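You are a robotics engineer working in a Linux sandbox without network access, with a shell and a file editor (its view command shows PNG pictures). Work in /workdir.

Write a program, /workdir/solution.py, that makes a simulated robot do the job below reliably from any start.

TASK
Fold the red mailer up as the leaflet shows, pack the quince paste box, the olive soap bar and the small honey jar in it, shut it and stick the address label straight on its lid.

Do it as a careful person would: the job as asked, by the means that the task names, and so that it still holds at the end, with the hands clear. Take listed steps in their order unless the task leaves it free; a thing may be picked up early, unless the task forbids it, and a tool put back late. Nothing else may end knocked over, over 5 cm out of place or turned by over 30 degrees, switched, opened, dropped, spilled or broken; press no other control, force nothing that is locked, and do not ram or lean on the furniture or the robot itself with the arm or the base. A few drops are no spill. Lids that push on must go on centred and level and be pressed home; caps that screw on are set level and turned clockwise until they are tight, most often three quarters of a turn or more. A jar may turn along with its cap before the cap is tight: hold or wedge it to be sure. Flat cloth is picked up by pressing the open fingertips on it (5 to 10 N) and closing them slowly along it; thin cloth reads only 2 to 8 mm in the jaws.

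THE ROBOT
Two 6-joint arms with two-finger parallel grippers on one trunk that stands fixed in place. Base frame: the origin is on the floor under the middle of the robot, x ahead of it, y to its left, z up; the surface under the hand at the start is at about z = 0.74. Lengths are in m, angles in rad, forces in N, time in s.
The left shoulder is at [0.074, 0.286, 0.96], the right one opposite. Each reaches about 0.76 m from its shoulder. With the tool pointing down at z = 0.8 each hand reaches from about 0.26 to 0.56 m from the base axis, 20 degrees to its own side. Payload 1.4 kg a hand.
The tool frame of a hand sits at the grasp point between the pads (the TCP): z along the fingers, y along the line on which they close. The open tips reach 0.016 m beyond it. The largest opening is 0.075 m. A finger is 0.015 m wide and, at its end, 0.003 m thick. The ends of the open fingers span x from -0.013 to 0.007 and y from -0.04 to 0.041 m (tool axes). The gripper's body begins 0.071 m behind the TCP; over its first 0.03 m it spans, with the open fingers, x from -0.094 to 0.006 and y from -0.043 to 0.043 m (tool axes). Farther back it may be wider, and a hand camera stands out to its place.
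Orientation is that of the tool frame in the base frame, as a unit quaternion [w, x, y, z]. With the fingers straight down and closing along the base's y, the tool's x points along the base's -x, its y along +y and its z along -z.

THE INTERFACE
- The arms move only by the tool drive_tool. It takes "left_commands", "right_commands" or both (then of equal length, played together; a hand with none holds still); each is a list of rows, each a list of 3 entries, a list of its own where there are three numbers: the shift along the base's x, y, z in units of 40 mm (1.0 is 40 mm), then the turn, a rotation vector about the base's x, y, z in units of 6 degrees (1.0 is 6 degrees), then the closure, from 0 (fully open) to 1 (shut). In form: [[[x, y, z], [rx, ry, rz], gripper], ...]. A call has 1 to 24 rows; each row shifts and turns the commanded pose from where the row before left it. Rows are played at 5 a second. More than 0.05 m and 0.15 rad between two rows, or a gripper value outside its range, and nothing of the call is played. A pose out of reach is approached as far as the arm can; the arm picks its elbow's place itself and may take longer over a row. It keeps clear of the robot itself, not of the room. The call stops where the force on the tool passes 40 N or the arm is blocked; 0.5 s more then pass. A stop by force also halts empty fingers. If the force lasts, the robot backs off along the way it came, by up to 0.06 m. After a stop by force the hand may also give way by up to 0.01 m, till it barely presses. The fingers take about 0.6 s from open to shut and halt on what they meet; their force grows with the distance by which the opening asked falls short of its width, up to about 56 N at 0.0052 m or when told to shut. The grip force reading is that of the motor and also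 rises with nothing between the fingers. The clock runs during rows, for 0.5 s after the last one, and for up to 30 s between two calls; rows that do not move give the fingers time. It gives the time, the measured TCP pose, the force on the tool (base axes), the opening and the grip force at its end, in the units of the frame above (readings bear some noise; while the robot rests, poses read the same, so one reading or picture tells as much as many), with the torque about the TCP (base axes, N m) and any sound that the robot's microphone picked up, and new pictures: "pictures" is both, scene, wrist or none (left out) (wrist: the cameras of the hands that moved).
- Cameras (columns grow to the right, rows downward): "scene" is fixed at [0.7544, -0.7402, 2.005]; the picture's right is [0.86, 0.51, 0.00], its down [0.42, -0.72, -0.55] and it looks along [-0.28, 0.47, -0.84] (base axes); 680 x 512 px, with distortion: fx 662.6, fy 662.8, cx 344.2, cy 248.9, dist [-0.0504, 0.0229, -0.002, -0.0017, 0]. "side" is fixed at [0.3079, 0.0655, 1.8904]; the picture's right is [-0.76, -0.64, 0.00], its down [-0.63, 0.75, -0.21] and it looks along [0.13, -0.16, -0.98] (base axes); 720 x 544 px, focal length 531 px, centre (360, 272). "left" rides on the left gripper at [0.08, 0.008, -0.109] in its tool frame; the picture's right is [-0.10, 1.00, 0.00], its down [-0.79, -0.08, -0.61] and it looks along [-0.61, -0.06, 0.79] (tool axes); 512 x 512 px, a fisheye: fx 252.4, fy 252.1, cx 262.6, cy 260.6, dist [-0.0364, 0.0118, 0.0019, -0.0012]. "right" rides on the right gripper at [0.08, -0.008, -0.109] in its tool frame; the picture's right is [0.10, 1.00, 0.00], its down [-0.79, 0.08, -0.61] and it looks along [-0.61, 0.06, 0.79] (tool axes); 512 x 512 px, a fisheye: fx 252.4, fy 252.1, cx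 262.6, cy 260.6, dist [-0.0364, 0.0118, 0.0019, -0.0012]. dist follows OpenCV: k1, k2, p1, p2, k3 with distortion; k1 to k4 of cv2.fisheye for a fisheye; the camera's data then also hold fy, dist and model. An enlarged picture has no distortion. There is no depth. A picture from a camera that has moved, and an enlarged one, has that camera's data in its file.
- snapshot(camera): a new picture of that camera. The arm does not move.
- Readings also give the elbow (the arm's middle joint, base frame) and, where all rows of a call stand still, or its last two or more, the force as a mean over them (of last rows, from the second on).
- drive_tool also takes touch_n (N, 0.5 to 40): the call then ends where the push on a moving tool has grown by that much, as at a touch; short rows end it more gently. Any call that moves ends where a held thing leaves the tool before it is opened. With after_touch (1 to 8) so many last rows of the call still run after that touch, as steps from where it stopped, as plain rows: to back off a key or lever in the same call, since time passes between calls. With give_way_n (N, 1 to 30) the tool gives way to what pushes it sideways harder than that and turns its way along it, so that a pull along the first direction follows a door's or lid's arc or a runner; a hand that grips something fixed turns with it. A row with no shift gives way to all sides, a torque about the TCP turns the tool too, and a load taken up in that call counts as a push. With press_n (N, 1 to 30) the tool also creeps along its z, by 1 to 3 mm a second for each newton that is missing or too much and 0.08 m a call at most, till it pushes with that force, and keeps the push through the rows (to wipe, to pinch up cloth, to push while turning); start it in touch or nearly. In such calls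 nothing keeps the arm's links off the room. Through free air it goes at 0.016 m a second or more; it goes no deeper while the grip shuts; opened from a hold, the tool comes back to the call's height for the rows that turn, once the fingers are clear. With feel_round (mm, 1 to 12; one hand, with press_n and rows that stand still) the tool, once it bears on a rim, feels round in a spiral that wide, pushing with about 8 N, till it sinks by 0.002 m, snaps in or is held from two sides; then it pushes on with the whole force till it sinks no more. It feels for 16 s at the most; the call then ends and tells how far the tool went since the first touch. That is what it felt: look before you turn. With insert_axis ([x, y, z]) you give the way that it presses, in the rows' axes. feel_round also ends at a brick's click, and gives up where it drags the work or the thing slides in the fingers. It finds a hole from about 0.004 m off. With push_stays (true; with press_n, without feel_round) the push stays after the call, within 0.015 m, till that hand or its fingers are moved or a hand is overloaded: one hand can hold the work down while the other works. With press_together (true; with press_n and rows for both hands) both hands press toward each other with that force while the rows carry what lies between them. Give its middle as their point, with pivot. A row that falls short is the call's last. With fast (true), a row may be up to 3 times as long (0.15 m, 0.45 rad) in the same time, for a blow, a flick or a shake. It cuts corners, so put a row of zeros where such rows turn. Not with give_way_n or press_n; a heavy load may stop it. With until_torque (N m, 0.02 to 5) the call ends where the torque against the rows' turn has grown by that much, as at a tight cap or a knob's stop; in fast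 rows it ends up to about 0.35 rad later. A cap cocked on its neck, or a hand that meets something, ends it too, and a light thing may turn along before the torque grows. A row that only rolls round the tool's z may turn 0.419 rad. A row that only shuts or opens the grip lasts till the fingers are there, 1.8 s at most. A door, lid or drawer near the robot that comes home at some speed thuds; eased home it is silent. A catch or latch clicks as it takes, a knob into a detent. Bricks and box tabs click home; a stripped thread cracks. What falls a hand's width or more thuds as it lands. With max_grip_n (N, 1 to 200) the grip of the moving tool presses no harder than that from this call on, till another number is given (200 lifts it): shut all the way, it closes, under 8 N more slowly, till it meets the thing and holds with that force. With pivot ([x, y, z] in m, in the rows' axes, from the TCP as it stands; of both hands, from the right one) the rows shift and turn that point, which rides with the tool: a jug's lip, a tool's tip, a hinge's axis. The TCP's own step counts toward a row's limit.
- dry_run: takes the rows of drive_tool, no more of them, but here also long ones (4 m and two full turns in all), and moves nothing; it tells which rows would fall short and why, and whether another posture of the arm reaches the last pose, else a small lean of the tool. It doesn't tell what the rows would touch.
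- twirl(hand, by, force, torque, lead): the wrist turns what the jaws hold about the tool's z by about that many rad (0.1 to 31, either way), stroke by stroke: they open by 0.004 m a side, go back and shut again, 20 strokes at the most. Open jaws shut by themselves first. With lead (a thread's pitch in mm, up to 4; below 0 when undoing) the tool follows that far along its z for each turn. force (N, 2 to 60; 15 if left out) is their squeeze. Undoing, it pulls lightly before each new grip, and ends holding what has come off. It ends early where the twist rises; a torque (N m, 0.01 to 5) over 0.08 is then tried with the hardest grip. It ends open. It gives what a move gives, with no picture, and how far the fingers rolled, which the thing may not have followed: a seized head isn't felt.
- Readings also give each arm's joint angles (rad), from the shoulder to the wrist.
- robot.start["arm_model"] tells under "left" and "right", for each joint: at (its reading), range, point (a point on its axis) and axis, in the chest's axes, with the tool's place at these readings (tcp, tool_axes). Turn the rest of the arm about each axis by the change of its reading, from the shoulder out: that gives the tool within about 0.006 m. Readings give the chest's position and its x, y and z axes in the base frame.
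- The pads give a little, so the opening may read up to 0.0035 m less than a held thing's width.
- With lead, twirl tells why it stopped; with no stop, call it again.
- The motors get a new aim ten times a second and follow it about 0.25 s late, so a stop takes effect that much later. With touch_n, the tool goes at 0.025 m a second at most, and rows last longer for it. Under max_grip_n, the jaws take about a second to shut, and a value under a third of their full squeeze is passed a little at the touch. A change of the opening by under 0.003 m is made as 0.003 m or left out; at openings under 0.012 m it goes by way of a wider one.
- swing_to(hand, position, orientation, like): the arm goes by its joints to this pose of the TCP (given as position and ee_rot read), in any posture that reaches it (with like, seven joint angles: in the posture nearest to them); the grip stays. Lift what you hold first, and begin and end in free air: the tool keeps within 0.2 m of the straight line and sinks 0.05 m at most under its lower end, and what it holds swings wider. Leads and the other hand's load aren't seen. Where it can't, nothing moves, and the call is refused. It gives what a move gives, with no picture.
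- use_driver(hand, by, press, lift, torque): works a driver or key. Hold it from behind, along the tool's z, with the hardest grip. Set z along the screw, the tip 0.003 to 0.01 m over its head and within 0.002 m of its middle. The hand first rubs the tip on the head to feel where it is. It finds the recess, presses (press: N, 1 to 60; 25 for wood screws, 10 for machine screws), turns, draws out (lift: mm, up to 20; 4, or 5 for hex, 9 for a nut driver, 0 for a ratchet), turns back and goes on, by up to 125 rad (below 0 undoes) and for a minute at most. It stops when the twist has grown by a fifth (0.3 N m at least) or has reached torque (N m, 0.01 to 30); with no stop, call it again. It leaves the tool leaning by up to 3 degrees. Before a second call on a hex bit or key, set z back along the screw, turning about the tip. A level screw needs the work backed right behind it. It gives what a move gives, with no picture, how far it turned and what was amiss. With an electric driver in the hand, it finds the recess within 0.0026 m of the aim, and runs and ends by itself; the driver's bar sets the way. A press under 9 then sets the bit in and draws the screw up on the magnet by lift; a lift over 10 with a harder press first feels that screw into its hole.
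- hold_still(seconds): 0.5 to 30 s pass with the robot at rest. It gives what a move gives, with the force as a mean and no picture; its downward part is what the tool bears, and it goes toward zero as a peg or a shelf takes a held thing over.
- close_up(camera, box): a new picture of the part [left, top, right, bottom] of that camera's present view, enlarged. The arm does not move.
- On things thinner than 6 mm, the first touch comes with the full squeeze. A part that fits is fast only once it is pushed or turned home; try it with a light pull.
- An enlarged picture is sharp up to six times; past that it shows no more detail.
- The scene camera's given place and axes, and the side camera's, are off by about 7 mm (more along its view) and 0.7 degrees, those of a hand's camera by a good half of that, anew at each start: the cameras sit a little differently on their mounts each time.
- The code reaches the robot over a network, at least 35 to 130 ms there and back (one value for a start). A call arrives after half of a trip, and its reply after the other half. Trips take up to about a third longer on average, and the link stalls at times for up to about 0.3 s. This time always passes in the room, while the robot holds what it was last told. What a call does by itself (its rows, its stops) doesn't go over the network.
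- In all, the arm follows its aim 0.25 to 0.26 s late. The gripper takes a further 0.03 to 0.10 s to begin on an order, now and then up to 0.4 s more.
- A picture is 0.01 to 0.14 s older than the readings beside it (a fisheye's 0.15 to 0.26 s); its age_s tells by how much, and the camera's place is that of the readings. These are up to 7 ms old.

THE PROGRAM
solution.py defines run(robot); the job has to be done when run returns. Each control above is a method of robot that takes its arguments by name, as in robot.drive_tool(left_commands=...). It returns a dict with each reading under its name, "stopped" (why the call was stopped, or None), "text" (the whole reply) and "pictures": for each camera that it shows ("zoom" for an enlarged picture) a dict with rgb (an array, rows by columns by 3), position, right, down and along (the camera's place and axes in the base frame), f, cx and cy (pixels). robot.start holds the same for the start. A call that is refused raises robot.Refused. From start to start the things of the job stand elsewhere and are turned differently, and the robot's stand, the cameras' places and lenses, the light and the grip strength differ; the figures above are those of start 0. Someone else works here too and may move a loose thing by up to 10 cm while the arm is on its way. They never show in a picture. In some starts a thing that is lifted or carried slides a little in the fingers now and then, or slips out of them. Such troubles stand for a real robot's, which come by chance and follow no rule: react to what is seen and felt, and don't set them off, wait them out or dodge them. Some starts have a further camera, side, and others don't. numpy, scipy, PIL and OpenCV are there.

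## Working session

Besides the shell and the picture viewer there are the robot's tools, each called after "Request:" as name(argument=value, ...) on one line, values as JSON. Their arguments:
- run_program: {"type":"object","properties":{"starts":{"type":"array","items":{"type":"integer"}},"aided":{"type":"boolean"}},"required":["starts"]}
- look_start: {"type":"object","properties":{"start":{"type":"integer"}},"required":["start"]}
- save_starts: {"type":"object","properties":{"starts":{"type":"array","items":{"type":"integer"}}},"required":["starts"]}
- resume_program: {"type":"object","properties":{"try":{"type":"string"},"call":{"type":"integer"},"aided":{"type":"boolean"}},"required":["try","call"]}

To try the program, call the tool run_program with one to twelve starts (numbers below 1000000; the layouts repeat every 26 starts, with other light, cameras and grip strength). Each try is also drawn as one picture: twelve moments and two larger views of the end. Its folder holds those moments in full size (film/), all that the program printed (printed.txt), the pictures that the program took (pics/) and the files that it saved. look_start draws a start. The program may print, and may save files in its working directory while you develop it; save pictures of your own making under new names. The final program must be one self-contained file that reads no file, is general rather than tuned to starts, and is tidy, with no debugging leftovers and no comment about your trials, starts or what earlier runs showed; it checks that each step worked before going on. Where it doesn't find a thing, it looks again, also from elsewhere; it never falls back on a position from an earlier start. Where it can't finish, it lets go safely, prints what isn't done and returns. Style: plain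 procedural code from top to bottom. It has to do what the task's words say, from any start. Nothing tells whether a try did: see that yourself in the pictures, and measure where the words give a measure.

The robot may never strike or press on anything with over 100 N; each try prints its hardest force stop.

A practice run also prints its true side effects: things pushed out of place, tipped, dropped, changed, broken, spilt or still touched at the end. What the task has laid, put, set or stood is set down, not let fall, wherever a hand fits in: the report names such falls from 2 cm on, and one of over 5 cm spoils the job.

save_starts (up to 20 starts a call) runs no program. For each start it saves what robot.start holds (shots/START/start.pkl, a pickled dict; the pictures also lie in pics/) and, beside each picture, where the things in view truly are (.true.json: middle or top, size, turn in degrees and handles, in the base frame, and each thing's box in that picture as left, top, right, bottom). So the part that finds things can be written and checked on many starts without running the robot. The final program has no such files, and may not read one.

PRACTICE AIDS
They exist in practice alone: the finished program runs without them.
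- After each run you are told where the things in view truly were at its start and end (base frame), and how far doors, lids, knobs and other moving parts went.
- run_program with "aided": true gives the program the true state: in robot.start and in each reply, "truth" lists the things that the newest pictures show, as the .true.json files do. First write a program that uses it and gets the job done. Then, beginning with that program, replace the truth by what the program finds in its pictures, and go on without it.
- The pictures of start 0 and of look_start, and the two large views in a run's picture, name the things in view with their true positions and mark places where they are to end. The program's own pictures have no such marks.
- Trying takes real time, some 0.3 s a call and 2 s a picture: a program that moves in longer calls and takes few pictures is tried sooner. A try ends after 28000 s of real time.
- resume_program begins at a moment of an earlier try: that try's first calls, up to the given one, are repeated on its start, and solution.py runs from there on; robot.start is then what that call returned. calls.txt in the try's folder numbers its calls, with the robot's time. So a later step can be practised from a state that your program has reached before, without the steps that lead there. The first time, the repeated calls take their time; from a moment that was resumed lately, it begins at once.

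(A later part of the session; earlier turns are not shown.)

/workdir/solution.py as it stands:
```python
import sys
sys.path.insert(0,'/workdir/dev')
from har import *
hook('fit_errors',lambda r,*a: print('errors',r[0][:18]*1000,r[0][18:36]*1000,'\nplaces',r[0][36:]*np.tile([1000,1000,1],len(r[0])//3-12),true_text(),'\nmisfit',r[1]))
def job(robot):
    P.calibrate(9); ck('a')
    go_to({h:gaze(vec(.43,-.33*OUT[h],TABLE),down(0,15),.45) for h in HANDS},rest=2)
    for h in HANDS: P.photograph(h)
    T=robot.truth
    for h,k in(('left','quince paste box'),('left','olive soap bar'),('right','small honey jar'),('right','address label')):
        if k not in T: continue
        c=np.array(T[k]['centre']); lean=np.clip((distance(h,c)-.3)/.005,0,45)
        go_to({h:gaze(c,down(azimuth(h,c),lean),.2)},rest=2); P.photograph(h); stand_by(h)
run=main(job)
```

```bash
cd /workdir; cat src/b_vision.py
```

```text
# ---------------------------------------------------------------- the mailer's shape
# The mailer's frame has x to its right and y toward its lid. Its state is x, y, yaw and the angle of every crease.

def both_sides(half):
    return half + [(-x, y) for x, y in half[::-1]]


def panel_table():
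    """For each panel its parent, a point of its crease, the way out from there and its outline (mm, lying flat)."""
    table = {'base': ('base', (0, 0), (0, 1), both_sides([(98.3, -61.5), (98.3, 61.5)])),
             'front': ('base', (0, -61.5), (0, -1), both_sides([(95.3, -124.4), (95.3, -61.5)])),
             'back': ('base', (0, 61.5), (0, 1), both_sides([(95.3, 61.5), (95.3, 124.6)])),
             'lid': ('back', (0, 124.6), (0, 1), both_sides([(87.3, 124.6), (87.3, 244.3)])),
             'tuck': ('lid', (0, 244.3), (0, 1), both_sides([(82, 244.3), (82, 280), (76.1, 294.1), (62, 300)]))}
    ear = [(95.3, 66), (147.5, 66), (151.5, 70), (151.5, 106.5), (127.6, 119.7), (95.3, 122)]
    wing = [(87.3, 127), (96, 128.8), (116, 142.7), (130, 160.3), (140.3, 177.5), (140.3, 218.2), (87.3, 237)]
    parts = {'front ear': ('front', 95.3, [(x, -y) for x, y in ear]), 'back ear': ('back', 95.3, ear),
             'wing': ('lid', 87.3, wing),
             'outer': ('base', 98.3, [(98.3, -62.4), (161.3, -62.4), (161.3, 62.4), (98.3, 62.4)]),
             'top': ('outer', 161.3, [(161.3, -58.4), (168, -58.4), (168, 58.4), (161.3, 58.4)]),
             'inner': ('top', 168, [(168, -58.4), (228.3, -55), (228.3, 55), (168, 58.4)])}
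    for side, sign in OUT.items():
        for name, (parent, crease, outline) in parts.items():
            table[f'{side} {name}'] = (f'{side} {parent}' if parent in parts else parent, (sign * crease, 0), (sign, 0),
                                       [(sign * x, y) for x, y in outline])
    return table


def along_outline(outline, step, inset=0.0):
    """Points along a convex outline, and the outward normal at each."""
    points, normals = [], []
    for a, b in zip(outline, np.roll(outline, -1, 0)):
        length = np.linalg.norm(b - a)
        normal = cross(unit(b - a), Z)
        for s in np.arange(inset, length - inset, step):
            points.append(a + s * (b - a) / length)
            normals.append(normal * np.sign(normal @ (a - outline.mean(0))))
    return np.array(points).reshape(-1, 3), np.array(normals).reshape(-1, 3)


def within(panel, points):
    """How far flat points lie inside a panel."""
    corners, normals = SIDES[panel]
    return ((corners * normals).sum(1) - points @ normals.T).min(-1)


def edge_table():
    """Points on the panels' edges: their panel, place, outward normal, and whether the card is cut there."""
    parts = [along_outline(outline, 0.006, 0.004) for outline in OUTLINE]
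    owner = np.concatenate([[i] * len(part[0]) for i, part in enumerate(parts)])
    points, normals = (np.vstack(column) for column in zip(*parts))
    cut = np.all([within(i, points + 0.0007 * normals) < 0 for i in range(len(NAMES))], 0)
    x, y = np.abs(points[:, 0]) / MM, points[:, 1] / MM
    plain = ~((x > 225) & (np.abs(np.abs(y) - 32.5) < 13)) & ~((x < 13) & (y < -120))
    return owner[plain], points[plain], normals[plain], cut[plain]


PANELS = panel_table()
NAMES = list(PANELS)
SLOT = {name: 2 + i for i, name in enumerate(NAMES) if i}
PARENT = [NAMES.index(panel[0]) for panel in PANELS.values()]
CREASE = [vec(*panel[1], 1.5) * MM for panel in PANELS.values()]
CREASE_AXIS = [cross(vec(*panel[2], 0), Z) for panel in PANELS.values()]
OUTLINE = [np.array([(x, y, 1.5) for x, y in panel[3]]) * MM for panel in PANELS.values()]
SIDES = [along_outline(outline, 1.0) for outline in OUTLINE]
RIM = [along_outline(outline, 0.03)[0] for outline in OUTLINE]
EDGES = edge_table()


def panel_frames(state):
    R, t = [about(Z, state[2])], [vec(state[0], state[1], TABLE)]
    for i in range(1, len(NAMES)):
        fold = about(CREASE_AXIS[i], state[2 + i])
        t.append(t[PARENT[i]] + R[PARENT[i]] @ (CREASE[i] - fold @ CREASE[i]))
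        R.append(R[PARENT[i]] @ fold)
    return np.array(R), np.array(t)


def mailer_outlines(state):
    return [rim @ R.T + t for rim, R, t in zip(RIM, *panel_frames(state))]


# ---------------------------------------------------------------- pictures

def project(view, points):
    """Pixels at which a view shows points of the base frame."""
    x, y, z = np.moveaxis((points - view['p']) @ view['R'], -1, 0)
    k = view['dist']
    if view['fisheye']:
        r = np.hypot(x, y) + 1e-12
        t = np.minimum(np.arctan2(r, z), 1.5)
        scale = t * (1 + t ** 2 * (k[0] + t ** 2 * (k[1] + t ** 2 * (k[2] + t ** 2 * k[3])))) / r
        a, b = x * scale, y * scale
    else:
        a, b = x / np.maximum(z, 0.05), y / np.maximum(z, 0.05)
        r2 = np.minimum(a * a + b * b, 1.5)
        scale = 1 + r2 * (k[0] + r2 * (k[1] + r2 * k[4]))
        a, b = (a * scale + 2 * k[2] * a * b + k[3] * (r2 + 2 * a * a),
                b * scale + k[2] * (r2 + 2 * b * b) + 2 * k[3] * a * b)
    return np.stack([view['f'] * a + view['cx'], view['fy'] * b + view['cy']], -1)


def sample(image, pixels, outside=0.0):
    return map_coordinates(image, [pixels[..., 1], pixels[..., 0]], order=1, cval=outside)


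def new_view(picture):
    """A picture with its camera, and what in it is red card and what may hide the card."""
    rgb = cv2.GaussianBlur(picture['rgb'].astype('f4'), (0, 0), 0.6)
    light = rgb.mean(-1)
    red = (rgb[..., 0] - 2 * rgb[..., 1] + rgb[..., 2]) / (3 * light + 30)
    grey = np.ptp(rgb, axis=-1) < 0.33 * rgb.max(-1) + 3
    card = np.where(grey, -0.15, np.clip((red - 0.21) / 0.08, -1, 1)).astype('f4')
    return dict(rgb=rgb, red=red, hand=(grey & (light < 100)).astype('f4'), card=card,
                p=np.array(picture['position']), R=nearest_rotation(np.array([picture[k] for k in ('right', 'down', 'along')]).T),
                f=picture['f'], fy=picture.get('fy', picture['f']), cx=picture['cx'], cy=picture['cy'],
                dist=picture.get('dist', np.zeros(5)), fisheye=picture.get('model') == 'fisheye')


def camera_pose(view, errors):
    """Where a hand camera really was, given the errors of its arm and of its mount."""
    p, R = true_chain(S[view['arm']], view['q'], view['way'], errors)[:2]
    return p + R @ (view['mount'][0] + errors[12:15]), R @ turn(errors[15:18]) @ view['mount'][1]


def photograph(camera):
    view = new_view(S['robot'].snapshot(camera=camera)['pictures'][camera])
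    if camera in HANDS:
        p, R = chain(S[camera], joints(camera))[:2]
        view.update(arm=camera, q=joints(camera), way=S[camera]['way'].copy(), mount=(R.T @ (view['p'] - p), R.T @ view['R']))
        view['p'], view['R'] = camera_pose(view, S[camera]['errors'])
    return view


def cover(view, outlines, layer):
    """Sum of a layer of the picture over what the outlines cover."""
    pixels = np.round(project(view, np.vstack(outlines)) * 16).astype(np.int32)
    mask = np.zeros(layer.shape, np.uint8)
    for polygon in np.split(pixels, np.cumsum([len(outline) for outline in outlines])[:-1]):
        cv2.fillPoly(mask, [polygon], 1, shift=4)
    return cv2.mean(layer, mask)[0] * cv2.countNonZero(mask)


def climb(score, start, steps, rounds=4):
    """Pattern search for the best score; the steps halve each round."""
    best, value = np.array(start, float), score(np.array(start, float))
    for size in 0.5 ** np.arange(rounds):
        for _ in range(12):
            before = value
            for step in np.diag(steps)[np.nonzero(steps)] * size:
                for trial in best + step, best - step:
                    new = score(trial)
                    if new > value:
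                        best, value = trial, new
                        break
            if value == before:
                break
    return best, value


def outline_score(views):
    return lambda state: sum(cover(view, mailer_outlines(state), view['card']) for view in views)


def strikes(eye, points, frames, skip):
    """The least share of the way from the eye to each point at which the line of sight meets a panel."""
    least = np.full(len(points), np.inf)
    for i, (R, t) in enumerate(zip(*frames)):
        start, ray = (eye - t) @ R, (points - eye) @ R
        for level in 0.0003, 0.0027:
            share = (level - start[2]) / (ray[:, 2] + 1e-12)
            met = (within(i, start + share[:, None] * ray) > 0) & (share > 0) & (skip != i)
            least = np.where(met, np.minimum(least, share), least)
    return least


def seen_edges(view, frames):
    """Points where this view has to show red card ending: their panel, place and the way out of the red."""
    owner, points, normals, cut = EDGES
    R, t = frames[0][owner], frames[1][owner]
    points, normals = np.einsum('nij,nj->ni', R, points) + t, np.einsum('nij,nj->ni', R, normals)
    ray = points - view['p']
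    pixel = np.linalg.norm(ray, axis=1, keepdims=True) / view['f']
    ray = ray / (pixel * view['f'])
    facing = -(ray * R[:, :, 2]).sum(1, keepdims=True)
    out = cross(cross(normals, R[:, :, 2]), ray)
    out *= np.sign((out * normals).sum(1, keepdims=True)) / np.linalg.norm(out, axis=1, keepdims=True)
    points = points + 0.0015 * np.where(cut[:, None], np.sign(facing) * R[:, :, 2], out)
    free = np.isinf(strikes(view['p'], points + 2 * pixel * out, frames, owner))
    rim = cut & (-(ray * normals).sum(1) * 0.003 > 1.1 * pixel[:, 0])
    rim &= strikes(view['p'], points + 0.7 * pixel * out, frames, owner) > 0.995
    keep = (free | rim) & (np.abs(facing[:, 0]) > 0.12)
    return owner[keep], points[keep], out[keep]


def find_edges(view, layer, points, out, span):
    """Looks across predicted edges for the drop of a layer: offsets in pixels, their gradients, and what was found."""
    at = project(view, points)
    slopes = np.stack([project(view, points + 1e-4 * axis) - at for axis in np.eye(3)], -1) / 1e-4
    tangent = np.einsum('nij,nj->ni', slopes, cross(out, points - view['p']))
    normal = tangent[:, ::-1] * (1, -1) / np.linalg.norm(tangent, axis=1, keepdims=True)
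    normal *= np.sign(np.einsum('ni,nij,nj->n', normal, slopes, out))[:, None]
    steps = np.arange(-span - 2.5, span + 2.6, 0.5)
    line = at[:, None] + steps[:, None] * normal[:, None]
    level, hidden = sample(layer, line), sample(view['hand'], line, 1.0)
    drop = (level[:, 2:-6] - level[:, 6:-2]) * (level[:, 2:-6] > 0.2)
    merit = np.minimum(drop, 0.25) * np.exp(-0.5 * (steps[4:-4] / span) ** 2) + 0.3 * drop
    i, k = np.arange(len(at)), 1 + merit[:, 1:-1].argmax(1)
    for _ in range(2):
        k = np.clip(k + (drop[i, k + 1] > drop[i, k]) - (drop[i, k - 1] > drop[i, k]).astype(int), 1, drop.shape[1] - 2)
    before, peak, after = drop[i, k - 1], drop[i, k], drop[i, k + 1]
    offset = steps[k + 4] + np.clip(0.25 * (before - after) / np.minimum(before - 2 * peak + after, -1e-6), -0.5, 0.5)
    shown = sample(view['hand'], at[:, None] + vec(-1.5, 2.5)[:, None] * normal[:, None], 1.0).max(1) < 0.5
    return offset, np.einsum('ni,nij->nj', normal, slopes), (peak > 0.05) & (hidden[i, k + 8] < 0.5), shown


def fit_mailer(views, state, spread, spans=(8, 5, 3, 2, 2), slack=(0.001, 0.005)):
    """Fits the mailer's state, and the cameras' poses within their slack, to the edges of the red card."""
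    spread = np.r_[spread, np.tile(np.repeat(slack, 3), len(views))]
    change, size = np.zeros(len(spread)), len(state)
    for span in spans:
        now = state + change[:size]
        frames = R, t = panel_frames(now)
        rows, offsets, found, shown, owners, moved = [], [], [], [], [], []
        for n, view in enumerate(views):
            own = slice(size + 6 * n, size + 6 * n + 6)
            view = {**view, 'p': view['p'] + change[own][:3], 'R': turn(change[own][3:]) @ view['R']}
            owner, points, out = seen_edges(view, frames)
            offset, slope, good, clear = find_edges(view, view['red'], points, out, span)
            J = np.zeros((len(points), len(spread)))
            J[:, :2], J[:, 2] = slope[:, :2], np.radians(cross(points - t[0], slope)[:, 2])
            J[:, own] = -np.hstack([slope, cross(points - view['p'], slope)])
            carrier = owner.copy()
            for i in range(len(NAMES) - 1, 0, -1):
                J[:, 2 + i] = (carrier == i) * np.radians(cross(points - R[i] @ CREASE[i] - t[i], slope) @ R[i] @ CREASE_AXIS[i])
                carrier[carrier == i] = PARENT[i]
            for store, item in zip((rows, offsets, found, shown, owners, moved), (J, offset, good, clear, owner, view)):
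                store.append(item)
        J, offset, found, shown, owner = (np.concatenate(part) for part in (rows, offsets, found, shown, owners))
        J, scale, step = J * spread, max(0.6, span / 4), np.zeros(len(spread))
        for _ in range(5):
            weight = 0.25 * found / (scale ** 2 + (offset - J @ step) ** 2)
            information = J.T @ (J * weight[:, None]) + np.eye(len(spread))
            step = np.linalg.solve(information, J.T @ (weight * offset) - change / (spread + 1e-12))
        change += step * spread
    fits = found & (np.abs(offset - J @ step) < 1.2)
    return dict(state=state + change[:size], views=moved, fitting=int(fits.sum()), share=fits.sum() / max(1, (fits | shown).sum()),
                doubt=np.linalg.inv(information) * np.outer(spread, spread),
                panels={name: (int(fits[owner == i].sum()), int((fits | shown)[owner == i].sum())) for i, name in enumerate(NAMES)})


def search_blank(views):
    """The flat blank's state from its outline, wherever on the table it lies."""
    score, flat = outline_score(views), np.zeros(len(NAMES) - 1)
    places = [vec(x, y) for x in np.arange(0.26, 0.7, 0.07) for y in np.arange(-0.35, 0.4, 0.07)]
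    blot = lambda c: [vec(*c, TABLE) + 0.13 * vec(*heading(a), 0) for a in range(0, 360, 30)]
    middle = max(places, key=lambda c: sum(cover(view, [np.array(blot(c))], view['card']) for view in views))
    steps = np.r_[0.03, 0.03, 8, flat]
    starts = [climb(score, np.r_[middle - 0.055 * heading(yaw + 90), yaw, flat], steps, 1) for yaw in range(0, 360, 20)]
    starts.sort(key=lambda start: -start[1])
    return max((climb(score, start[0], steps / 2) for start in starts[:3]), key=lambda result: result[1])[0]


# ---------------------------------------------------------------- finding the goods and the label
# A thing's place is x, y and the bearing of its long side. A tint is log(red / green) and log(green / blue), less the table's.

QUINCE, SOAP, JAR, LABEL = 'quince paste box', 'olive soap bar', 'small honey jar', 'address label'
THINGS = {QUINCE: dict(hand='left', size=(70, 45), levels=(0, 6, 12, 18), tint=(0.08, 0.26)),
          SOAP: dict(hand='left', size=(65, 42), levels=(0, 6, 12, 18), tint=(-0.35, 0.02)),
          JAR: dict(hand='right', size=(41, 41), levels=(32, 38), tint=(-0.12, 0.26)),
          LABEL: dict(hand='right', size=(85, 60), levels=(75,), tint=(-0.3, -0.35))}
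TINTS = [(0, 0), (0.7, -0.25), (-0.3, -0.35)]


def oblong(length, breadth):
    corners = np.array([(1, 1, 0), (0, 1, 0), (-1, 1, 0), (-1, 0, 0), (-1, -1, 0), (0, -1, 0), (1, -1, 0), (1, 0, 0)])
    return corners * vec(length, breadth, 0) / 2


def circle(radius):
    return np.array([radius * vec(*heading(a), 0) for a in range(0, 360, 20)])


def footprint(name, place, grown=0.0):
    length, breadth = (np.array(THINGS[name]['size']) + 2 * grown) * MM
    outline = circle(length / 2) if name == JAR else oblong(length, breadth)
    return outline @ about(Z, place[2]).T + vec(place[0], place[1], TABLE)


def likeness(view, name, near):
    """For each pixel how much it looks like this thing, from -1 to 1; print on it is filled in."""
    logs = np.log(view['rgb'] + 6)
    tint, light = logs[..., :2] - logs[..., 1:], view['rgb'].mean(-1)
    ground = np.stack(np.meshgrid(np.arange(0.34, 0.68, 0.015), np.arange(-0.5, 0.5, 0.015), TABLE), -1).reshape(-1, 3)
    pixels = project(view, ground[np.argsort(np.linalg.norm(ground - near, axis=1))])
    pixels = pixels[sample(view['card'], pixels) < -0.9][:400]
    if len(pixels) < 20:
        return -np.ones_like(light)
    tint = tint - [np.median(sample(tint[..., i], pixels)) for i in (0, 1)]
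    own = THINGS[name]['tint']
    others = np.min([np.linalg.norm(tint - other, axis=-1) for other in TINTS if other != own], 0)
    layer = np.clip((others - np.linalg.norm(tint - own, axis=-1)) / 0.12, -1, 1)
    if name == LABEL:
        layer = np.minimum(layer, np.clip((light / np.median(sample(light, pixels)) - 1.1) / 0.4, -1, 1))
    size = 2 * int(0.005 * view['f'] / np.linalg.norm(near - view['p'])) + 1
    return cv2.morphologyEx(layer.astype('f4'), cv2.MORPH_CLOSE, cv2.getStructuringElement(cv2.MORPH_ELLIPSE, (size, size)))


def seek(view, name, near, radius, floor=0.0):
    """The place of a thing within a radius of a point, or None if this view does not show it there."""
    levels = (np.array(THINGS[name]['levels']) + floor) * MM
    near = vec(near[0], near[1], TABLE + levels[-1])
    layer = likeness(view, name, near)
    steps = np.arange(-radius - 0.06, radius + 0.06, 0.004)
    grid = near + np.stack(np.meshgrid(steps, steps, 0), -1)[:, :, 0]
    plan = sample(layer, project(view, grid), -1.0)
    size = THINGS[name]['size'][1] // 10 * 2 + 1
    contrast = cv2.blur(plan, (size, size)) - cv2.blur(plan, (3 * size, 3 * size))
    contrast[(np.linalg.norm(grid - near, axis=-1) > radius) | (grid[..., 0] > 0.76) | (grid[..., 0] < 0.17)] = -9
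    solid = lambda place, grown=0.0: [footprint(name, place, grown) + level * Z for level in levels]
    score, ones = lambda place: cover(view, solid(place), layer), np.ones_like(layer)
    for _ in range(3):
        peak = grid[np.unravel_index(contrast.argmax(), contrast.shape)]
        starts = [vec(*peak[:2], yaw) for yaw in ((0,) if name == JAR else (0, 45, 90, 135))]
        place, value = max((climb(score, start, vec(0.006, 0.006, 12 * (name != JAR)), 5) for start in starts),
                           key=lambda result: result[1])
        area, wide = cover(view, solid(place), ones), solid(place, 14)
        around = (cover(view, wide, layer) - value) / max(1, cover(view, wide, ones) - area)
        if area > 80 and value > 0.55 * area and around < -0.25:
            return vec(*place[:2], wrap(place[2], 180))
        contrast[np.linalg.norm(grid - peak, axis=-1) < 0.04] = -9
    return None


def sharpen(view, layer, outline_of, start, steps):
    """Fits a flat outline to the border of a layer, to a fraction of a pixel. Returns it with its contrast."""
    def contrast(values):
        points, normals = outline_of(values)
        gap = 1.2 * np.linalg.norm(points - view['p'], axis=1, keepdims=True) / view['f'] * normals
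        return (sample(layer, project(view, points - gap)) - sample(layer, project(view, points + gap))).mean() / 2
    return climb(contrast, start, steps, 5)
```

```bash
cd /workdir; cat src/c_flat.py; cat dev/har.py
```

```text
# ---------------------------------------------------------------- learning the arms' errors from the flat blank

MIDDLE = vec(0, 55, 0)
ERROR_SPREAD = np.repeat([0.01, 0.05, 0.02, 0.01, 0.004, 0.007], 3)
JOINT_NOISE = vec(1, 1, 1, 2.5, 2.5, 2.5) * 1e-3


def box_frame(x, y, yaw):
    return about(Z, yaw), vec(x, y, TABLE)


def spot(x, y, z=0.0):
    """A point of the mailer's frame (mm) in the base frame."""
    B, origin = box_frame(*S['mailer'][:3])
    return origin + B @ vec(x, y, z) * MM


def way(x, y, z=0.0):
    return about(Z, S['mailer'][2]) @ vec(x, y, z)


def held(yaw=0.0, lean=0.0, roll=0.0):
    return down(S['mailer'][2] + yaw, lean, roll)


def gaze(target, R, far):
    """The way point from which the hand's camera sees a target from so far, clear of the fingers."""
    return way_point(target - R @ (far * unit(vec(-0.15, 0, 1)) + vec(0.08, 0, -0.109) - TIP), R, 0)


def viewpoints(hand, target, count):
    """Safe poses from which the hand sees the target, as unlike each other as can be, in a short order."""
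    points, angles = [], []
    for yaw in azimuth(hand, target) + vec(-80, -40, 0, 40, 80):
        for lean, roll, far in [(l, r, f) for l in (0, 20, 40) for r in (-40, 0, 40) for f in (0.28, 0.36)]:
            point = gaze(target, down(yaw, lean, roll), far)
            if point['p'][2] > 0.87 and 0.25 < point['p'][0] < 0.58 and margin(hand, point['p'], point['R']) > 10:
                q = reach(hand, point['p'], point['R'])
                if clearance(hand, q) > 0.08:
                    points.append(point)
                    angles.append(q)
    if len(points) < count:
        raise Trouble('the blank cannot be seen from enough sides')
    gaps = np.linalg.norm(np.array(angles)[:, None] - angles, axis=2)
    chosen = [gaps.sum(1).argmin()]
    while len(chosen) < count:
        chosen.append(gaps[chosen].min(0).argmax())
    tour = chosen[:1]
    while len(tour) < count:
        tour.append(min(set(chosen) - set(tour), key=lambda i: gaps[tour[-1], i]))
    return [points[i] for i in tour]


def sighting(view):
    """Where a hand's camera stood relative to the flat blank, or None if it did not see it well."""
    steps = np.r_[0.02, 0.02, 4, np.zeros(len(NAMES) - 1)]
    state = climb(outline_score([view]), S['mailer'], steps)[0]
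    fit = fit_mailer([view], state, 0 * state, (14, 9, 5, 3, 2, 2), (0.02, 0.1))
    if fit['fitting'] < 110 or fit['share'] < 0.75:
        return None
    B, origin = box_frame(*state[:3])
    real = fit['views'][0]
    points, axes = chain(S[view['arm']], view['q'])[2:]
    sway = np.vstack([cross(axes, view['p'] - points).T, axes.T]) * JOINT_NOISE
    doubt = fit['doubt'][-6:, -6:] + sway @ sway.T + np.diag([0.0004] * 3 + [0.001] * 3) ** 2
    return dict({key: view[key] for key in ('arm', 'q', 'way', 'mount')}, p=B.T @ (real['p'] - origin), R=B.T @ real['R'],
                weight=np.linalg.inv(np.linalg.cholesky(doubt)))


def fit_errors(rounds):
    """Fits both arms' errors and the blank's place in each round of sightings. Returns the misfit of the last round."""
    def misfits(v):
        parts = []
        for sightings, place in zip(rounds, v[36:].reshape(-1, 3)):
            B, origin = box_frame(*place)
            for seen in sightings:
                p, R = camera_pose(seen, v[18 * HANDS.index(seen['arm']):][:18])
                parts.append(seen['weight'] @ np.r_[p - origin - B @ seen['p'], turn_of(R @ (B @ seen['R']).T)])
        return np.r_[v[:36] / np.tile(ERROR_SPREAD, 2), np.ravel(parts)]

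    start = np.r_[S['left']['errors'], S['right']['errors'], np.ravel(S['places'] + [S['mailer'][:3]])]
    scale = np.r_[ERROR_SPREAD, ERROR_SPREAD, [0.01, 0.01, 1] * len(rounds)]
    result = least_squares(misfits, start, x_scale=scale, max_nfev=8)
    result = least_squares(misfits, result.x, x_scale=scale, loss='soft_l1', f_scale=2.5, max_nfev=8)
    return result.x, np.sqrt((result.fun[-6 * len(rounds[-1]):].reshape(-1, 6) ** 2).mean(1))


def stand_by(*hands):
    go_to({hand: way_point(vec(0.27, -0.42 * OUT[hand], 0.97), down(-30 * OUT[hand]), 0) for hand in hands})


def find_blank():
    """Looks for the flat blank with one camera after another."""
    for camera in 'scene', 'left', 'right':
        if camera in HANDS:
            go_to({camera: gaze(vec(0.43, -0.05 * OUT[camera], TABLE), down(40 * OUT[camera], 25), 0.45)}, rest=2)
        view = photograph(camera)
        if camera in HANDS:
            stand_by(camera)
        state = search_blank([view])
        fit = fit_mailer([view], state, 0 * state, (12, 8, 5, 3, 2, 2), (0.02, 0.05))
        if fit['fitting'] > 100 and fit['share'] > 0.7:
            S['mailer'] = state
            return
    raise Trouble('the flat mailer is not found')


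def calibrate(count):
    """Photographs the flat blank from many poses of both hands, and learns from that where the hands really are."""
    for _ in range(3):
        stand_by(*HANDS)
        find_blank()
        sightings = []
        for hand in HANDS:
            for point in viewpoints(hand, spot(*MIDDLE), count):
                go_to({hand: point}, rest=2)
                sightings.append(sighting(photograph(hand)))
            stand_by(hand)
        sightings = [seen for seen in sightings if seen]
        if min(sum(seen['arm'] == hand for seen in sightings) for hand in HANDS) < count - 2:
            continue
        fitted, misfit = fit_errors(S['rounds'] + [sightings])
        if (misfit > 2.5).sum() > 1:
            continue
        S['rounds'].append(sightings)
        S['places'] = list(fitted[36:].reshape(-1, 3))
        S['mailer'][:3] = fitted[-3:]
        for hand, errors in zip(HANDS, fitted[:36].reshape(2, 18)):
            S[hand]['errors'] = errors
            S[hand]['goal'] = true_chain(S[hand], S[hand]['aim'])[:2]
        return
    raise Trouble('the arms could not be calibrated on the blank')


def begin(robot):
    S.clear()
    S.update(robot=robot, reading=robot.start, rounds=[], places=[])
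    for hand in HANDS:
        S[hand] = new_arm(robot.start, hand)
"""dev harness around prog.py"""
import pickle,time,sys,functools,traceback
import numpy as np, cv2
import prog as P
from prog import *
np.set_printoptions(precision=1,suppress=True,linewidth=220)
SHORT=dict(zip(['front','back','left front ear','right front ear','left back ear','right back ear','left outer','left top','left inner','right outer','right top','right inner','lid','left wing','right wing','tuck'],'F B lf rf lb rb LO LT LI RO RT RI lid lw rw tk'.split()))
TRUE=dict(zip(SHORT,['front wall','back wall','left front ear','right front ear','left back ear','right back ear','left outer wall','left wall top','left inner wall','right outer wall','right wall top','right inner wall','lid','left lid wing','right lid wing','tuck flap']))
H={'shots':[],'log':[]}
class Spy:
    def __init__(s,robot,n0=0): s._r=robot; s.n=n0; s.start=robot.start; s.Refused=robot.Refused; s.truth={}; s.t0=time.time(); s.note(robot.start)
    def note(s,r):
        for t in r.pop('truth',[]): s.truth[t['name'].replace('red mailer ','')]=dict(t,n=s.n)
    def __getattr__(s,k):
        f=getattr(s._r,k)
        def g(**a):
            r=f(**a); s.n+=1; s.note(r)
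            if k=='snapshot': H['picture']=r['pictures'][a['camera']]
            if r.get('stopped'): print('  !! call',s.n,where(),r['stopped'][:110])
            for line in r.get('text','').split('\n'):
                if 'out of reach' in line and k!='dry_run': print('  !! call',s.n,where(),line[:200])
                elif k in('drive_tool','hold_still') and not line.startswith(('left','right','chest','time','stopped')) and line.strip(): print('  ~~ call',s.n,where(),line[:100])
            if k=='drive_tool': H['log'].append((s.n,where(),r['time_s'],{h:(tip(h),pose(h)[0]-aimed(h)[0],width(h),force(h)) for h in HANDS} if False else None,true_text(),r.get('left_joint angles'),r.get('right_joint angles')))
            return r
        return g
PLUMB={'g','send','follow','move','go_to','travel','settle','photograph','wrapped','<listcomp>','<dictcomp>','where','attempt','<lambda>','shot'}
def where():
    fr=[f for f in traceback.extract_stack() if f.filename.endswith(('prog.py','solution.py')) and f.name not in PLUMB]
    return f'{fr[-1].name}:{fr[-1].lineno}' if fr else ''
def true_state():
    T=S['robot'].truth; m=T.get('red mailer'); x=np.full(19,np.nan)
    if not m: return x
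    x[:3]=*m['centre'][:2],m['yaw']
    for k,v in TRUE.items():
        if v in T and T[v]['n']==m['n']: x[SLOT[k]]=T[v]['now']
    return x
def angle_text(x): return ' '.join(f'{v}={x[SLOT[k]]:.0f}' for k,v in SHORT.items() if abs(x[SLOT[k]])>.5)
def true_text():
    x=true_state(); return '' if np.isnan(x[0]) else f'[{x[0]*1000:.0f} {x[1]*1000:.0f} {x[2]:.0f}] '+angle_text(x)
def ck(name):
    d={k:v for k,v in S.items() if k!='robot'}; d['n']=S['robot'].n; d['gauge']=H.get('gauge')
    pickle.dump(d,open(f'ck_{name}.pkl','wb')); print(f'== ck {name} call {d["n"]} t={S["reading"].get("time_s")} real={time.time()-S["robot"].t0:.0f}',flush=True)
def hook(name,after):
    f=getattr(P,name)
    @functools.wraps(f)
    def wrapped(*a,**k):
        r=f(*a,**k); after(r,*a,**k); return r
    setattr(P,name,wrapped)
def keep(view,camera):
    H['shots'].append(dict(n=S['robot'].n,tag=where(),camera=camera,picture=H['picture'],meta={k:view[k] for k in('arm','q','way','mount','p','R') if k in view},truth=dict(S['robot'].truth),true=true_state(),belief=S.get('mailer',np.zeros(19)).copy()))
hook('photograph',keep)
def main(f,resume=None):
    def run(robot):
        H['shots'].clear(); H['log'].clear()
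        if resume:
            d=pickle.load(open(resume,'rb')); S.clear(); S.update(d); H['gauge']=d.get('gauge'); S['robot']=Spy(robot,d['n'])
            if 'left_position' in robot.start: S['reading']={**S['reading'],**robot.start}
        else: P.begin(Spy(robot))
        try: f(S['robot'])
        except Exception as e: print(''.join(traceback.format_tb(e.__traceback__)[-3:]),repr(e))
        finally:
            pickle.dump(H['shots'],open('shots.pkl','wb')); pickle.dump(H['log'],open('log.pkl','wb')); ck('z')
    return run
def load_view(s):
    v=new_view(s['picture']); v.update(s['meta']); return v
```

```bash
cd /workdir; cat dev/fold.py
```

```text
from dbg import *
MM=1e-3
def spot(x,y,z=0.0):
    B,o=S['box']; return o+B@vec(x,y,z)*MM
def held(yaw=0.0,lean=0.0,roll=0.0):
    return S['box'][0]@down(yaw,lean,roll)
def way(x,y,z=0.0): return S['box'][0]@vec(x,y,z)
def box_frame(x,y,yaw): return about(Z,yaw),vec(x,y,TABLE)
def box_pose():
    B,o=S['box']; return vec(o[0],o[1],np.degrees(np.arctan2(B[1,0],B[0,0])))
PIV={'front wall':(0,-61.5),'back wall':(0,61.5),'left outer wall':(-98.3,0),'right outer wall':(98.3,0)}
def true_box():
    T=S['robot'].truth; m=T['red mailer']; n=m['n']; yaw=[m['yaw']]; c=np.array(m['centre'][:2])
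    if all(k in T and T[k]['n']==n for k in('left outer wall','right outer wall')):
        d=np.array(T['right outer wall']['pivot'])-T['left outer wall']['pivot']; yaw+=[m['yaw']+wrap(np.degrees(np.arctan2(d[1],d[0]))-m['yaw'])]*2
    S['box']=box_frame(*c,np.mean(yaw))
def sb(tag,*h): st(tag,*h,frame=S['box'])
def closure(opening): return 1-opening/75.0
def corner(lean):
    return vec(np.interp(lean,[-4,4],[-0.009,0.006]),0,0.014)

def press_on(hand,x,y,R,opening=0.0,press=16.0,at=TIP,z=3.0,height=60):
    travel(hand,spot(x,y,height),R,closure(opening),at)
    follow({hand:[way_point(spot(x,y,z+15),at=at),way_point(spot(x,y,z+5),at=at),way_point(spot(x,y,z),at=at),way_point(push=-press*Z,at=at)]})
def let_go(hand,height=0.06,at=TIP):
    p,R=aimed(hand)
    follow({hand:[way_point(push=0*Z,at=at),way_point(p+R@at+height*Z,at=at)]},speed=.12,rest=0)
def drag(hand,target,at=TIP,press=9.0,lean=None):
    B0,o0=S['box']; start=box_pose(); p,R=aimed(hand); rel=B0.T@(p+R@at-o0); Rr=B0.T@R
    d=np.array(target)-start; n=int(max(abs(d[2])/10,np.hypot(*d[:2])/.03))+1; path=[way_point(push=-press*Z,at=at)]
    for t in np.arange(1,n+1)/n:
        B,o=box_frame(*(start+t*d)); path.append(way_point(o+B@rel,B@Rr,push=-press*Z,at=at))
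    follow({hand:path},speed=.1); S['box']=B,o

def lift_edge(hand,hinge,out,length,R,top=38,grip_n=9,press=20):
    side=np.sign(R[:,1]@out); axis=cross(out,Z); opening=min(length+0.010,0.075); gap=(opening-length)/2
    end=corner(np.degrees(np.arcsin(-R[2,0])))
    inner=end-side*(opening/2+0.0015)*Y
    pin=hinge-out*(gap+0.0015)+0.003*Z
    R0=about(axis,-2.3)@R
    travel(hand,pin+0.05*Z,R0,closure(opening/MM),inner)
    follow({hand:[way_point(pin+0.008*Z,at=inner)]},speed=.1); settle(hand)
    follow({hand:[way_point(pin,at=inner),way_point(push=-press*Z,at=inner+side*0.008*Y)]},speed=.04)
    inner=inner+side*gap/2*Y
    follow({hand:[way_point(pin,R0,1,at=inner)]},rest=3,max_grip_n=grip_n)
    follow({hand:[way_point(pin,about(axis,a)@R,push=-press*Z,at=inner) for a in (10,25,top)]},speed=.12); brief('rolled',hand)
    w=width(hand)
    follow({hand:[way_point(pin,about(axis,16)@R,push=-press*Z,at=inner),way_point(pin+0.002*Z,push=0*Z,at=inner)]},speed=.15)
    follow({hand:[way_point(grip=0,at=inner),way_point(pin+0.02*Z,at=inner),way_point(pin+0.06*Z,R,at=inner)]},speed=.12,max_grip_n=200,rest=0)
    return w
def arc(hinge,out,r,a,R,moment=0.0,off=4.5,grip=1):
    t=np.radians(a); along=out*np.cos(t)+Z*np.sin(t); normal=Z*np.cos(t)-out*np.sin(t)
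    p=hinge+0.0015*Z+(along*r-normal*off)*MM
    p[2]=max(p[2],TABLE+0.004)
    return way_point(p,R,grip,normal*moment/(r*MM))


def reach(hand,p,R,at=TIP):
    arm=S[hand]; seed=arm['at'].copy()
    d=p[:2]-arm['points'][0][:2]
    seed[:]=np.arctan2(d[1],d[0])*arm['axes'][0][2],0.5,1.4,1.2,1.57,0
    q,miss=solve_joints(arm,p-R@at,R,seed)
    return q if miss<1e-3 else None
def route(hand,p,R,grip=None,at=TIP):
    arm=S[hand]; q=reach(hand,p,R,at); p0,R0=aimed(hand); p0=p0+R0@at
    if q is None: q=solve_joints(arm,p-R@at,R)[0]; raise Trouble(f'unreachable {hand} {p*1000}')
    n=int(np.abs(q-arm['aim']).max()/0.4)+1
    return [way_point(p0+t*(p-p0),true_chain(arm,arm['aim']+t*(q-arm['aim']))[1] if t<1 else R,grip,0*Z,at) for t in np.arange(1,n+1)/n]
def travel(hand,p,R,grip=None,at=TIP,**options):
    return follow({hand:route(hand,p,R,grip,at)},speed=.22,rest=0,**options)
def azimuth(hand,p):
    d=p[:2]-S[hand]['points'][0][:2]; return np.degrees(np.arctan2(d[1],d[0]))
def outward(hand,p,least=0.0):
    d=p[:2]-S[hand]['points'][0][:2]
    lean=np.clip((np.linalg.norm(d)-0.39)/0.0042,least,45)
    return down(azimuth(hand,p),lean),corner(lean)
OTHER=dict(left='right',right='left')
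SIDE=dict(left=1,right=-1)
MIDDLE=vec(0,55,0)
CATCHES=[((205,-56.2),(0,1)),((128,158),(-.82,.57)),((82,266),(-1,0)),((-140,113),(.48,-.87)),((-205,56.2),(0,-1)),((-151.5,-90),(1,0)),((112,-121),(0,1))]
def balls(hand,q):
    p,R,points,_=true_chain(S[hand],q)
    on_tool=np.array([(-44,0,-90),(-25,0,-40),(-2,0,6),(80,0,-115),(-64,65,-45),(-64,-65,-45)])*MM
    return np.vstack([p+on_tool@R.T,points[3:],np.linspace(points[3],points[2],6)[1:]]),vec(30,18,5,28,10,10,62,47,50,30,30,30,30,45)*MM
def clearance(hand,q,other=None):
    a,ra=balls(hand,q); b,rb=balls(OTHER[hand],S[OTHER[hand]]['aim'] if other is None else other)
    return (np.linalg.norm(a[:,None]-b,axis=2)-ra[:,None]-rb).min()
def stroke_plan(hand,pivot,holder,point,inward,spin):
    """How far this hand can turn the blank by pulling one point of its rim round"""
    path=[]
    if (point-0.015*inward)[0]<0.345: return path
    for a in np.linspace(0,spin,int(abs(spin)/7)+2):
        T=about(Z,a); p=pivot+T@(point-0.005*inward-pivot); R,at=outward(hand,p)
        q=reach(hand,p+0.01*Z,R,at)
        if p[0]<0.27 or q is None or clearance(hand,q,holder)<0.025 or (T@inward)@R[:,0]<-0.5: break
        path.append((a,p,R,T@inward))
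    return path
def turn_blank(spin):
    pivot=spot(*MIDDLE); m=vec(np.sign(spin),1,1); hand='left' if spin>0 else 'right'
    R,at=outward(OTHER[hand],pivot,30); holder=reach(OTHER[hand],pivot,R,at)
    path=max([stroke_plan(hand,pivot,holder,spot(*(vec(x,y,0)*m)),way(*(vec(u,v,0)*m)),spin) for (x,y),(u,v) in CATCHES],key=len)
    print('stroke',hand,path[-1][0],path[0][1]*1000,path[-1][1]*1000)
    press_on(OTHER[hand],*MIDDLE[:2],R,0,4,at)
    _,p,Rp,inward=path[0]
    travel(hand,p-0.012*inward+0.06*Z,Rp,1)
    follow({hand:[way_point(p-0.012*inward+0.010*Z),way_point(p-0.012*inward+0.002*Z,push=-2*Z)]},speed=.1); sb('down',hand)
    follow({hand:[way_point(p+0.002*Z,R_,push=u*2-2*Z) for a,p,R_,u in path]},speed=.1); sb('pushed',hand,OTHER[hand])
    follow({hand:[way_point(tip(hand)-0.01*path[-1][3]+0.01*Z,push=0*Z),way_point(path[-1][1]+0.07*Z)],
            OTHER[hand]:[way_point(push=0*Z,at=at),way_point(pivot+0.07*Z,at=at)]},speed=.15,rest=0)
    stow(*HANDS)
def shift_blank(move_by):
    c=spot(*MIDDLE,)+0.003*Z; hand='left' if c[1]+move_by[1]/2>0 else 'right'
    end=c+1.4*move_by; R,at=outward(hand,max(c,end,key=lambda p:np.linalg.norm(p[:2]-S[hand]['points'][0][:2])))
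    press_on(hand,*MIDDLE[:2],R,0,4,at)
    follow({hand:[way_point(push=2.2*unit(move_by)-4*Z,at=at),way_point(end,at=at)]},speed=.08); sb('shifted',hand)
    follow({hand:[way_point(tip(hand,at),push=0*Z,at=at),way_point(tip(hand,at)+0.06*Z,at=at)]},rest=0)
    stow(hand)
def stow(*hands):
    follow({hand:route(hand,vec(.33,.3*SIDE[hand],.9),down(0)) for hand in hands},speed=.25,rest=0)
def place_blank(x,y,yaw):
    for i in range(8):
        true_box(); spin=wrap(yaw-box_pose()[2]); B,o=box_frame(x,y,yaw); d=o+B@MIDDLE*MM-spot(*MIDDLE); print('place',box_pose()*[1000,1000,1],d*1000)
        if np.linalg.norm(d)>(.015 if abs(spin)<5 else .03): shift_blank(d)
        elif abs(spin)>=5: turn_blank(spin)
        else: return
def brief(tag,hand):
    B,o=S['box']; print(tag,(B.T@(tip(hand)-o)*1000).round().astype(int),'e',(B.T@(pose(hand)[0]-aimed(hand)[0])*1000).round().astype(int),'w%.0f'%(width(hand)*1000),angles(),f'MISS{S["miss"]*1000:.0f}' if S.get('miss',0)>1e-3 else ''); S['miss']=0
OUT=dict(left=-1,right=1)
def at_side(hand,s,y,z): return spot(OUT[hand]*s,y,z)
def mirrored(hand,yaw=0,lean=0,roll=0): return held(90+OUT[hand]*yaw,lean,OUT[hand]*roll)
def holder_point(hand,z,press=0.0,s=52,y=-4):
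    return way_point(at_side(hand,s,y,z),mirrored(hand,-18,30,7),1,-press*Z,corner(30))
def hold_base(hand,press=14):
    w=holder_point(hand,110,s=62,y=-20); travel(hand,w['p'],w['R'],1,w['at'])
    follow({hand:[holder_point(hand,40,y=-8),holder_point(hand,12),holder_point(hand,5),holder_point(hand,5,press)]})
def leave_base(hand):
    follow({hand:[holder_point(hand,5),holder_point(hand,40,y=-8),holder_point(hand,110,s=62,y=-20),holder_point(hand,130,s=170,y=-25)]},speed=.15,rest=0)
def ear_point(hand,end,e,attitude,push=0,off=0,r=37,h=25,wall=86):
    t,w=np.radians([e,wall]); up=vec(0,end*np.cos(w),np.sin(w)); inward=vec(0,-end*np.sin(w),np.cos(w))
    along=X*np.cos(t)+inward*np.sin(t); n=inward*np.cos(t)-X*np.sin(t)
    p=vec(95,end*61.5,1.5)+h*up+r*along-(off+6)*n
    return way_point(at_side(hand,*p),mirrored(hand,*attitude),1,way(OUT[hand]*n[0],*n[1:])*push)
def ear_paths(hand,top=150):
    E=lambda *a,**k: ear_point(hand,*a,**k)
    W=lambda s,y,z,attitude: way_point(at_side(hand,s,y,z),mirrored(hand,*attitude),1,0*Z)
    front=[W(135,-128,95,(-42,0,45)),W(118,-126,27,(-42,0,45)),E(-1,-30,(-45,0,45)),E(-1,-5,(-45,0,43)),E(-1,25,(-42,0,40),.3),E(-1,60,(-25,0,40),.5),E(-1,90,(-15,3,42),1),E(-1,120,(-10,5,37),1),E(-1,top,(-8,6,33),1)]
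    over=[E(-1,120,(-10,5,37)),E(-1,90,(-12,5,42),off=8),W(135,-15,50,(-8,8,42)),W(175,0,70,(-5,15,45)),W(185,126,70,(-5,24,50))]
    back=[W(120,125,28,(-5,22,50)),E(1,-30,(-5,16,48)),E(1,-5,(-2,13,46)),E(1,25,(-2,8,42),.3),E(1,60,(-12,3,42),.5),E(1,90,(-25,0,43),1),E(1,120,(-40,3,42),1),E(1,top+9,(-52,5,42),1)]
    out=[E(1,120,(-40,0,42)),E(1,90,(-25,0,45),off=8),W(135,5,60,(-20,5,42)),W(200,0,95,(0,15,45))]
    return front,over,back,out
def fold_ears(hand):
    front,over,back,out=ear_paths(hand)
    travel(hand,front[0]['p'],front[0]['R'],1)
    follow({hand:front[:2]+front[1:]},speed=.12,rest=12); brief('front',hand)
    follow({hand:over+back[:1]},speed=.18,rest=0)
    follow({hand:back},speed=.12,rest=12); brief('back',hand)
    follow({hand:out},speed=.18,rest=0); brief('rel',hand)
def heading(degrees): return vec(np.cos(np.radians(degrees)),np.sin(np.radians(degrees)))
def side_point(outer,top,inner,r,off=4.5):
    n=heading(outer+top+inner+90)
    return vec(98.3,1.5)+63*heading(outer)+6.7*heading(outer+top)+r*heading(outer+top+inner)-off*n,n
def fork(hand,s,z,opening,lean,roll,push=(0,0),y=-3):
    at=corner(lean)+OUT[hand]*opening/2*MM*Y
    return way_point(at_side(hand,s,y,z),mirrored(hand,0,lean,roll),closure(opening),way(OUT[hand]*push[0],0,push[1]),at)
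def curl_point(outer,curl,r,off):
    top=np.interp(curl,[0,60,180],[0,12,90]); return side_point(outer,top,curl-top,r,off)
def straddle(hand,outer,curl,r,d,lean=25):
    p,n=curl_point(outer,curl,r,2.5); m=heading(outer+90); q=vec(98.3,1.5)+d*heading(outer)-3.0*m
    inner=(45+1.0*curl)/r; arm=(p-(98.3,1.5))@heading(outer+curl)
    support=max(0,(170-inner*arm)/d); gap=q-p
    return fork(hand,*p,np.linalg.norm(gap),lean,np.clip(np.degrees(np.arctan2(-gap[1],gap[0])),6,58),inner*n+support*m)
def side_paths(hand):
    F=lambda *a,**k: fork(hand,*a,**k)
    under=[F(241,4,0,15,45),F(220,4,0,15,45)]
    lift=[F(*curl_point(o,c,r,4.5)[0],w,25,roll,curl_point(o,c,r,4.5)[1]*m) for o,c,r,w,roll,m in[(8,20,48,0,50,.5),(25,28,40,0,55,1.2),(45,34,39,0,55,1.2),(65,36,39,0,48,1.3),(66,36,39,64,48,1.3)]]
    curl=[straddle(hand,*x) for x in[(82,40,41,45),(92,52,42,45),(92,75,42,42),(91,100,42,40),(90,125,41,37),(89,150,40,33),(89,168,38,29)]]
    return under,lift,curl
def carry(x,y,yaw):
    stow('right')
    travel('left',spot(0,-61.5,100),held(0,15),closure(40)); follow({'left':[way_point(spot(0,-61.5,33))]},speed=.1); settle('left')
    move('left',grip=1,max_grip_n=15,rest=3); brief('pinch','left')
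    start=box_pose(); d=vec(x,y,yaw)-start; path=[]
    for t in np.linspace(0,1,10)[1:]:
        S['box']=box_frame(*(start+t*d)); path.append(way_point(spot(0,-61.5,33),held(0,15)))
    follow({'left':path},speed=.15); settle('left'); brief('turned','left')
    move('left',grip=closure(30),max_grip_n=200); move('left',spot(0,-70,120)); true_box()
    stow('left')
def lift_sides():
    for hand in HANDS:
        lift_edge(hand,at_side(hand,168,-5,0),way(OUT[hand],0),.0603,mirrored(hand,0,30)); true_box()
        travel(hand,at_side(hand,200,-20,120),mirrored(hand,0,20,30),1)
def roll_side(hand):
    under,lift,curl=side_paths(hand); o=OTHER[hand]
    w=fork(hand,250,50,0,15,45); travel(hand,w['p'],w['R'],1,w['at']); follow({hand:[fork(hand,243,12,0,15,45)]},speed=.15,rest=0)
    follow({hand:under},speed=.05,rest=0)
    follow({hand:lift[:-1]},speed=.12,rest=0); brief('lift',hand)
    lag=0*Z
    for w in lift[-1:]+curl:
        follow({hand:[{**w,'p':w['p']+lag}]},speed=.07,late=True)
        e=tip(hand,w['at'])-w['p']; lag=np.clip(lag-0.7*e,-.015,.015); brief(f"curl {(S['box'][0].T@e*1000).round()}",hand)
def lid_chain(B,lid,tk,d,roll,m=0):
    p=vec(61.5,1.5)+63*heading(B)+119.7*heading(B+lid)+(55.7-d)*heading(B+lid+tk); n=heading(B+lid+tk+90); p=p-4.5*n
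    return way_point(spot(0,p[0],max(p[1],4)),held(0,0,-roll),1,way(0,*n)*m)
def wall_angle(hand,hinge,out):
    d=tip(hand)-hinge-0.0015*Z; return np.degrees(np.arctan2(d[2],d@out)+0.0045/np.hypot(d[2],d@out))
def overbend(hand,hinge,out,R,top):
    a=top-6
    for i in range(6):
        follow({hand:[arc(hinge,out,52,a,R,.75)]},speed=.08,rest=5)
        now=wall_angle(hand,hinge,out); print('  bend',round(a),round(now),angles().split('box')[0]); a=min(a+0.7*max(0,top-now),top+25)
def back_wall():
    press_on('right',0,-42,held(0,0,52),z=5)
    h,u=spot(0,61.5),way(0,1)
    P=lambda r,a,roll,m=0: arc(h,u,r,a,held(0,0,-roll),m)
    follow({'left':[way_point(spot(0,315,50),held(0,0,-45),1),P(250,3,45)]},speed=.15,rest=0)
    follow({'left':[P(248,0,45),P(230,0,45)]},speed=.05,rest=0)
    follow({'left':[lid_chain(*x) for x in[(5,5,20,14,52,.5),(15,13,22,28,60,1),(35,28,20,28,60,1.5),(55,43,20,28,60,2),(68,53,20,28,55,2)]]},speed=.12,rest=0); brief('s1','left')
    follow({'left':[lid_chain(*x) for x in[(55,43,20,28,60),(35,28,20,28,65),(20,15,18,28,65)]]+[P(130,16,65)]},speed=.2,rest=0)
    follow({'left':[P(52,18,65),P(52,40,65,.15),P(52,65,60,.25),P(52,90,50,.35),P(52,110,42,.5),P(52,130,35,.6)]},speed=.1,rest=0)
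    overbend('left',h,u,held(0,0,-30),166)
    follow({'left':[P(52,115,40),P(52,90,50),P(52,60,60),P(100,40,60)]},speed=.15,rest=0); brief('rel','left')
    let_go('right',.03); true_box()
    travel('right',spot(25,-140,50),held(0,0,45),1)
def front_wall():
    follow({'left':[way_point(spot(-40,200,110),held(0,10,-45)),way_point(spot(-150,170,210),held(0,25,-10)),way_point(spot(-150,-25,210),held(0,25,10)),way_point(spot(-50,-20,70))]},speed=.22,rest=0)
    press_on('left',-50,20,held(0,25,12),at=corner(25),height=30); brief('hold','left')
    h,u=spot(25,-61.5),way(0,-1)
    P=lambda r,a,roll,m=0: arc(h,u,r,a,held(0,0,roll),m)
    follow({'right':[way_point(spot(25,-140,50),held(0,0,45),1),P(75,10,45)]},speed=.15,rest=0)
    follow({'right':[P(73,0,45),P(54,0,45)]},speed=.05,rest=0)
    follow({'right':[P(53,20,50,.1),P(52,40,55,.15),P(52,65,55,.25),P(52,90,55,.3),P(52,110,55,.4),P(52,130,55,.45)]},speed=.1,rest=0)
    overbend('right',h,u,held(0,0,50),170)
    follow({'right':[P(52,120,50),P(52,90,50),P(60,60,45),P(100,60,45)]},speed=.15,rest=0); brief('rel','right')
    follow({'left':[way_point(push=0*Z),way_point(spot(-50,10,25)),way_point(spot(-50,-10,110))]},speed=.15,rest=0); true_box()
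def seat_ears(hand):
    travel(hand,at_side(hand,95,0,100),mirrored(hand,0,30,5),closure(45))
    for end,R in((1,mirrored(hand,0,30,5)),(-1,mirrored(hand,0,15,12))):
        P=lambda y,z,opening=None,push=0*Z: way_point(at_side(hand,95,end*y,z),R,opening if opening is None else closure(opening),push)
        follow({hand:[P(30,65),P(30,40)]},speed=.1,rest=0)
        follow({hand:[P(30,40,0)]},rest=3,max_grip_n=6); brief('ear',hand)
        follow({hand:[P(24,29,push=way(0,-end,-4))]},speed=.04,rest=10); brief('seated',hand)
        follow({hand:[P(24,29,45)]},speed=.05,rest=2,max_grip_n=200); brief('open',hand)
    follow({hand:[P(10,100)]},speed=.15,rest=0)
def clicks(): return sum(l.count('click') for l in S['reading']['text'].split('\n') if l.startswith('heard'))
def lock_side(hand):
    F=lambda *a,**k: fork(hand,*a,**k)
    follow({hand:[F(68,36,34,25,6),F(68,5,34,25,4,(0,-8))],OTHER[hand]:[holder_point(OTHER[hand],5,9)]},speed=.05,rest=2); brief('low',hand)
    follow({hand:[F(70,5,32,25,4),F(90,5,9,25,0),way_point(grip=1)]},speed=.05,rest=4); brief('foot',hand)
    follow({hand:[F(87,5,16,25,0),F(87,22,16,25,0)]},speed=.05,rest=1); brief('up',hand)
    move(hand,grip=1,rest=4); brief('full',hand)
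    follow({hand:[way_point(push=-16*Z)]},rest=6,max_grip_n=7); brief('drag',hand)
    follow({hand:[way_point(push=0*Z),way_point(grip=closure(26))]},rest=2,max_grip_n=200)
    R=mirrored(hand,0,25,0); P=lambda z,push=0,g=None: way_point(at_side(hand,93,0,z),R,g,-push*Z,corner(25))
    follow({hand:[P(20),P(85)]},speed=.1,rest=0); follow({hand:[P(80,0,1)]},rest=3); brief('over',hand)
    follow({hand:[P(67),P(67,20)]},speed=.05,rest=3); brief('press',hand)
    follow({hand:[P(67),P(110)]},speed=.1,rest=0)
```

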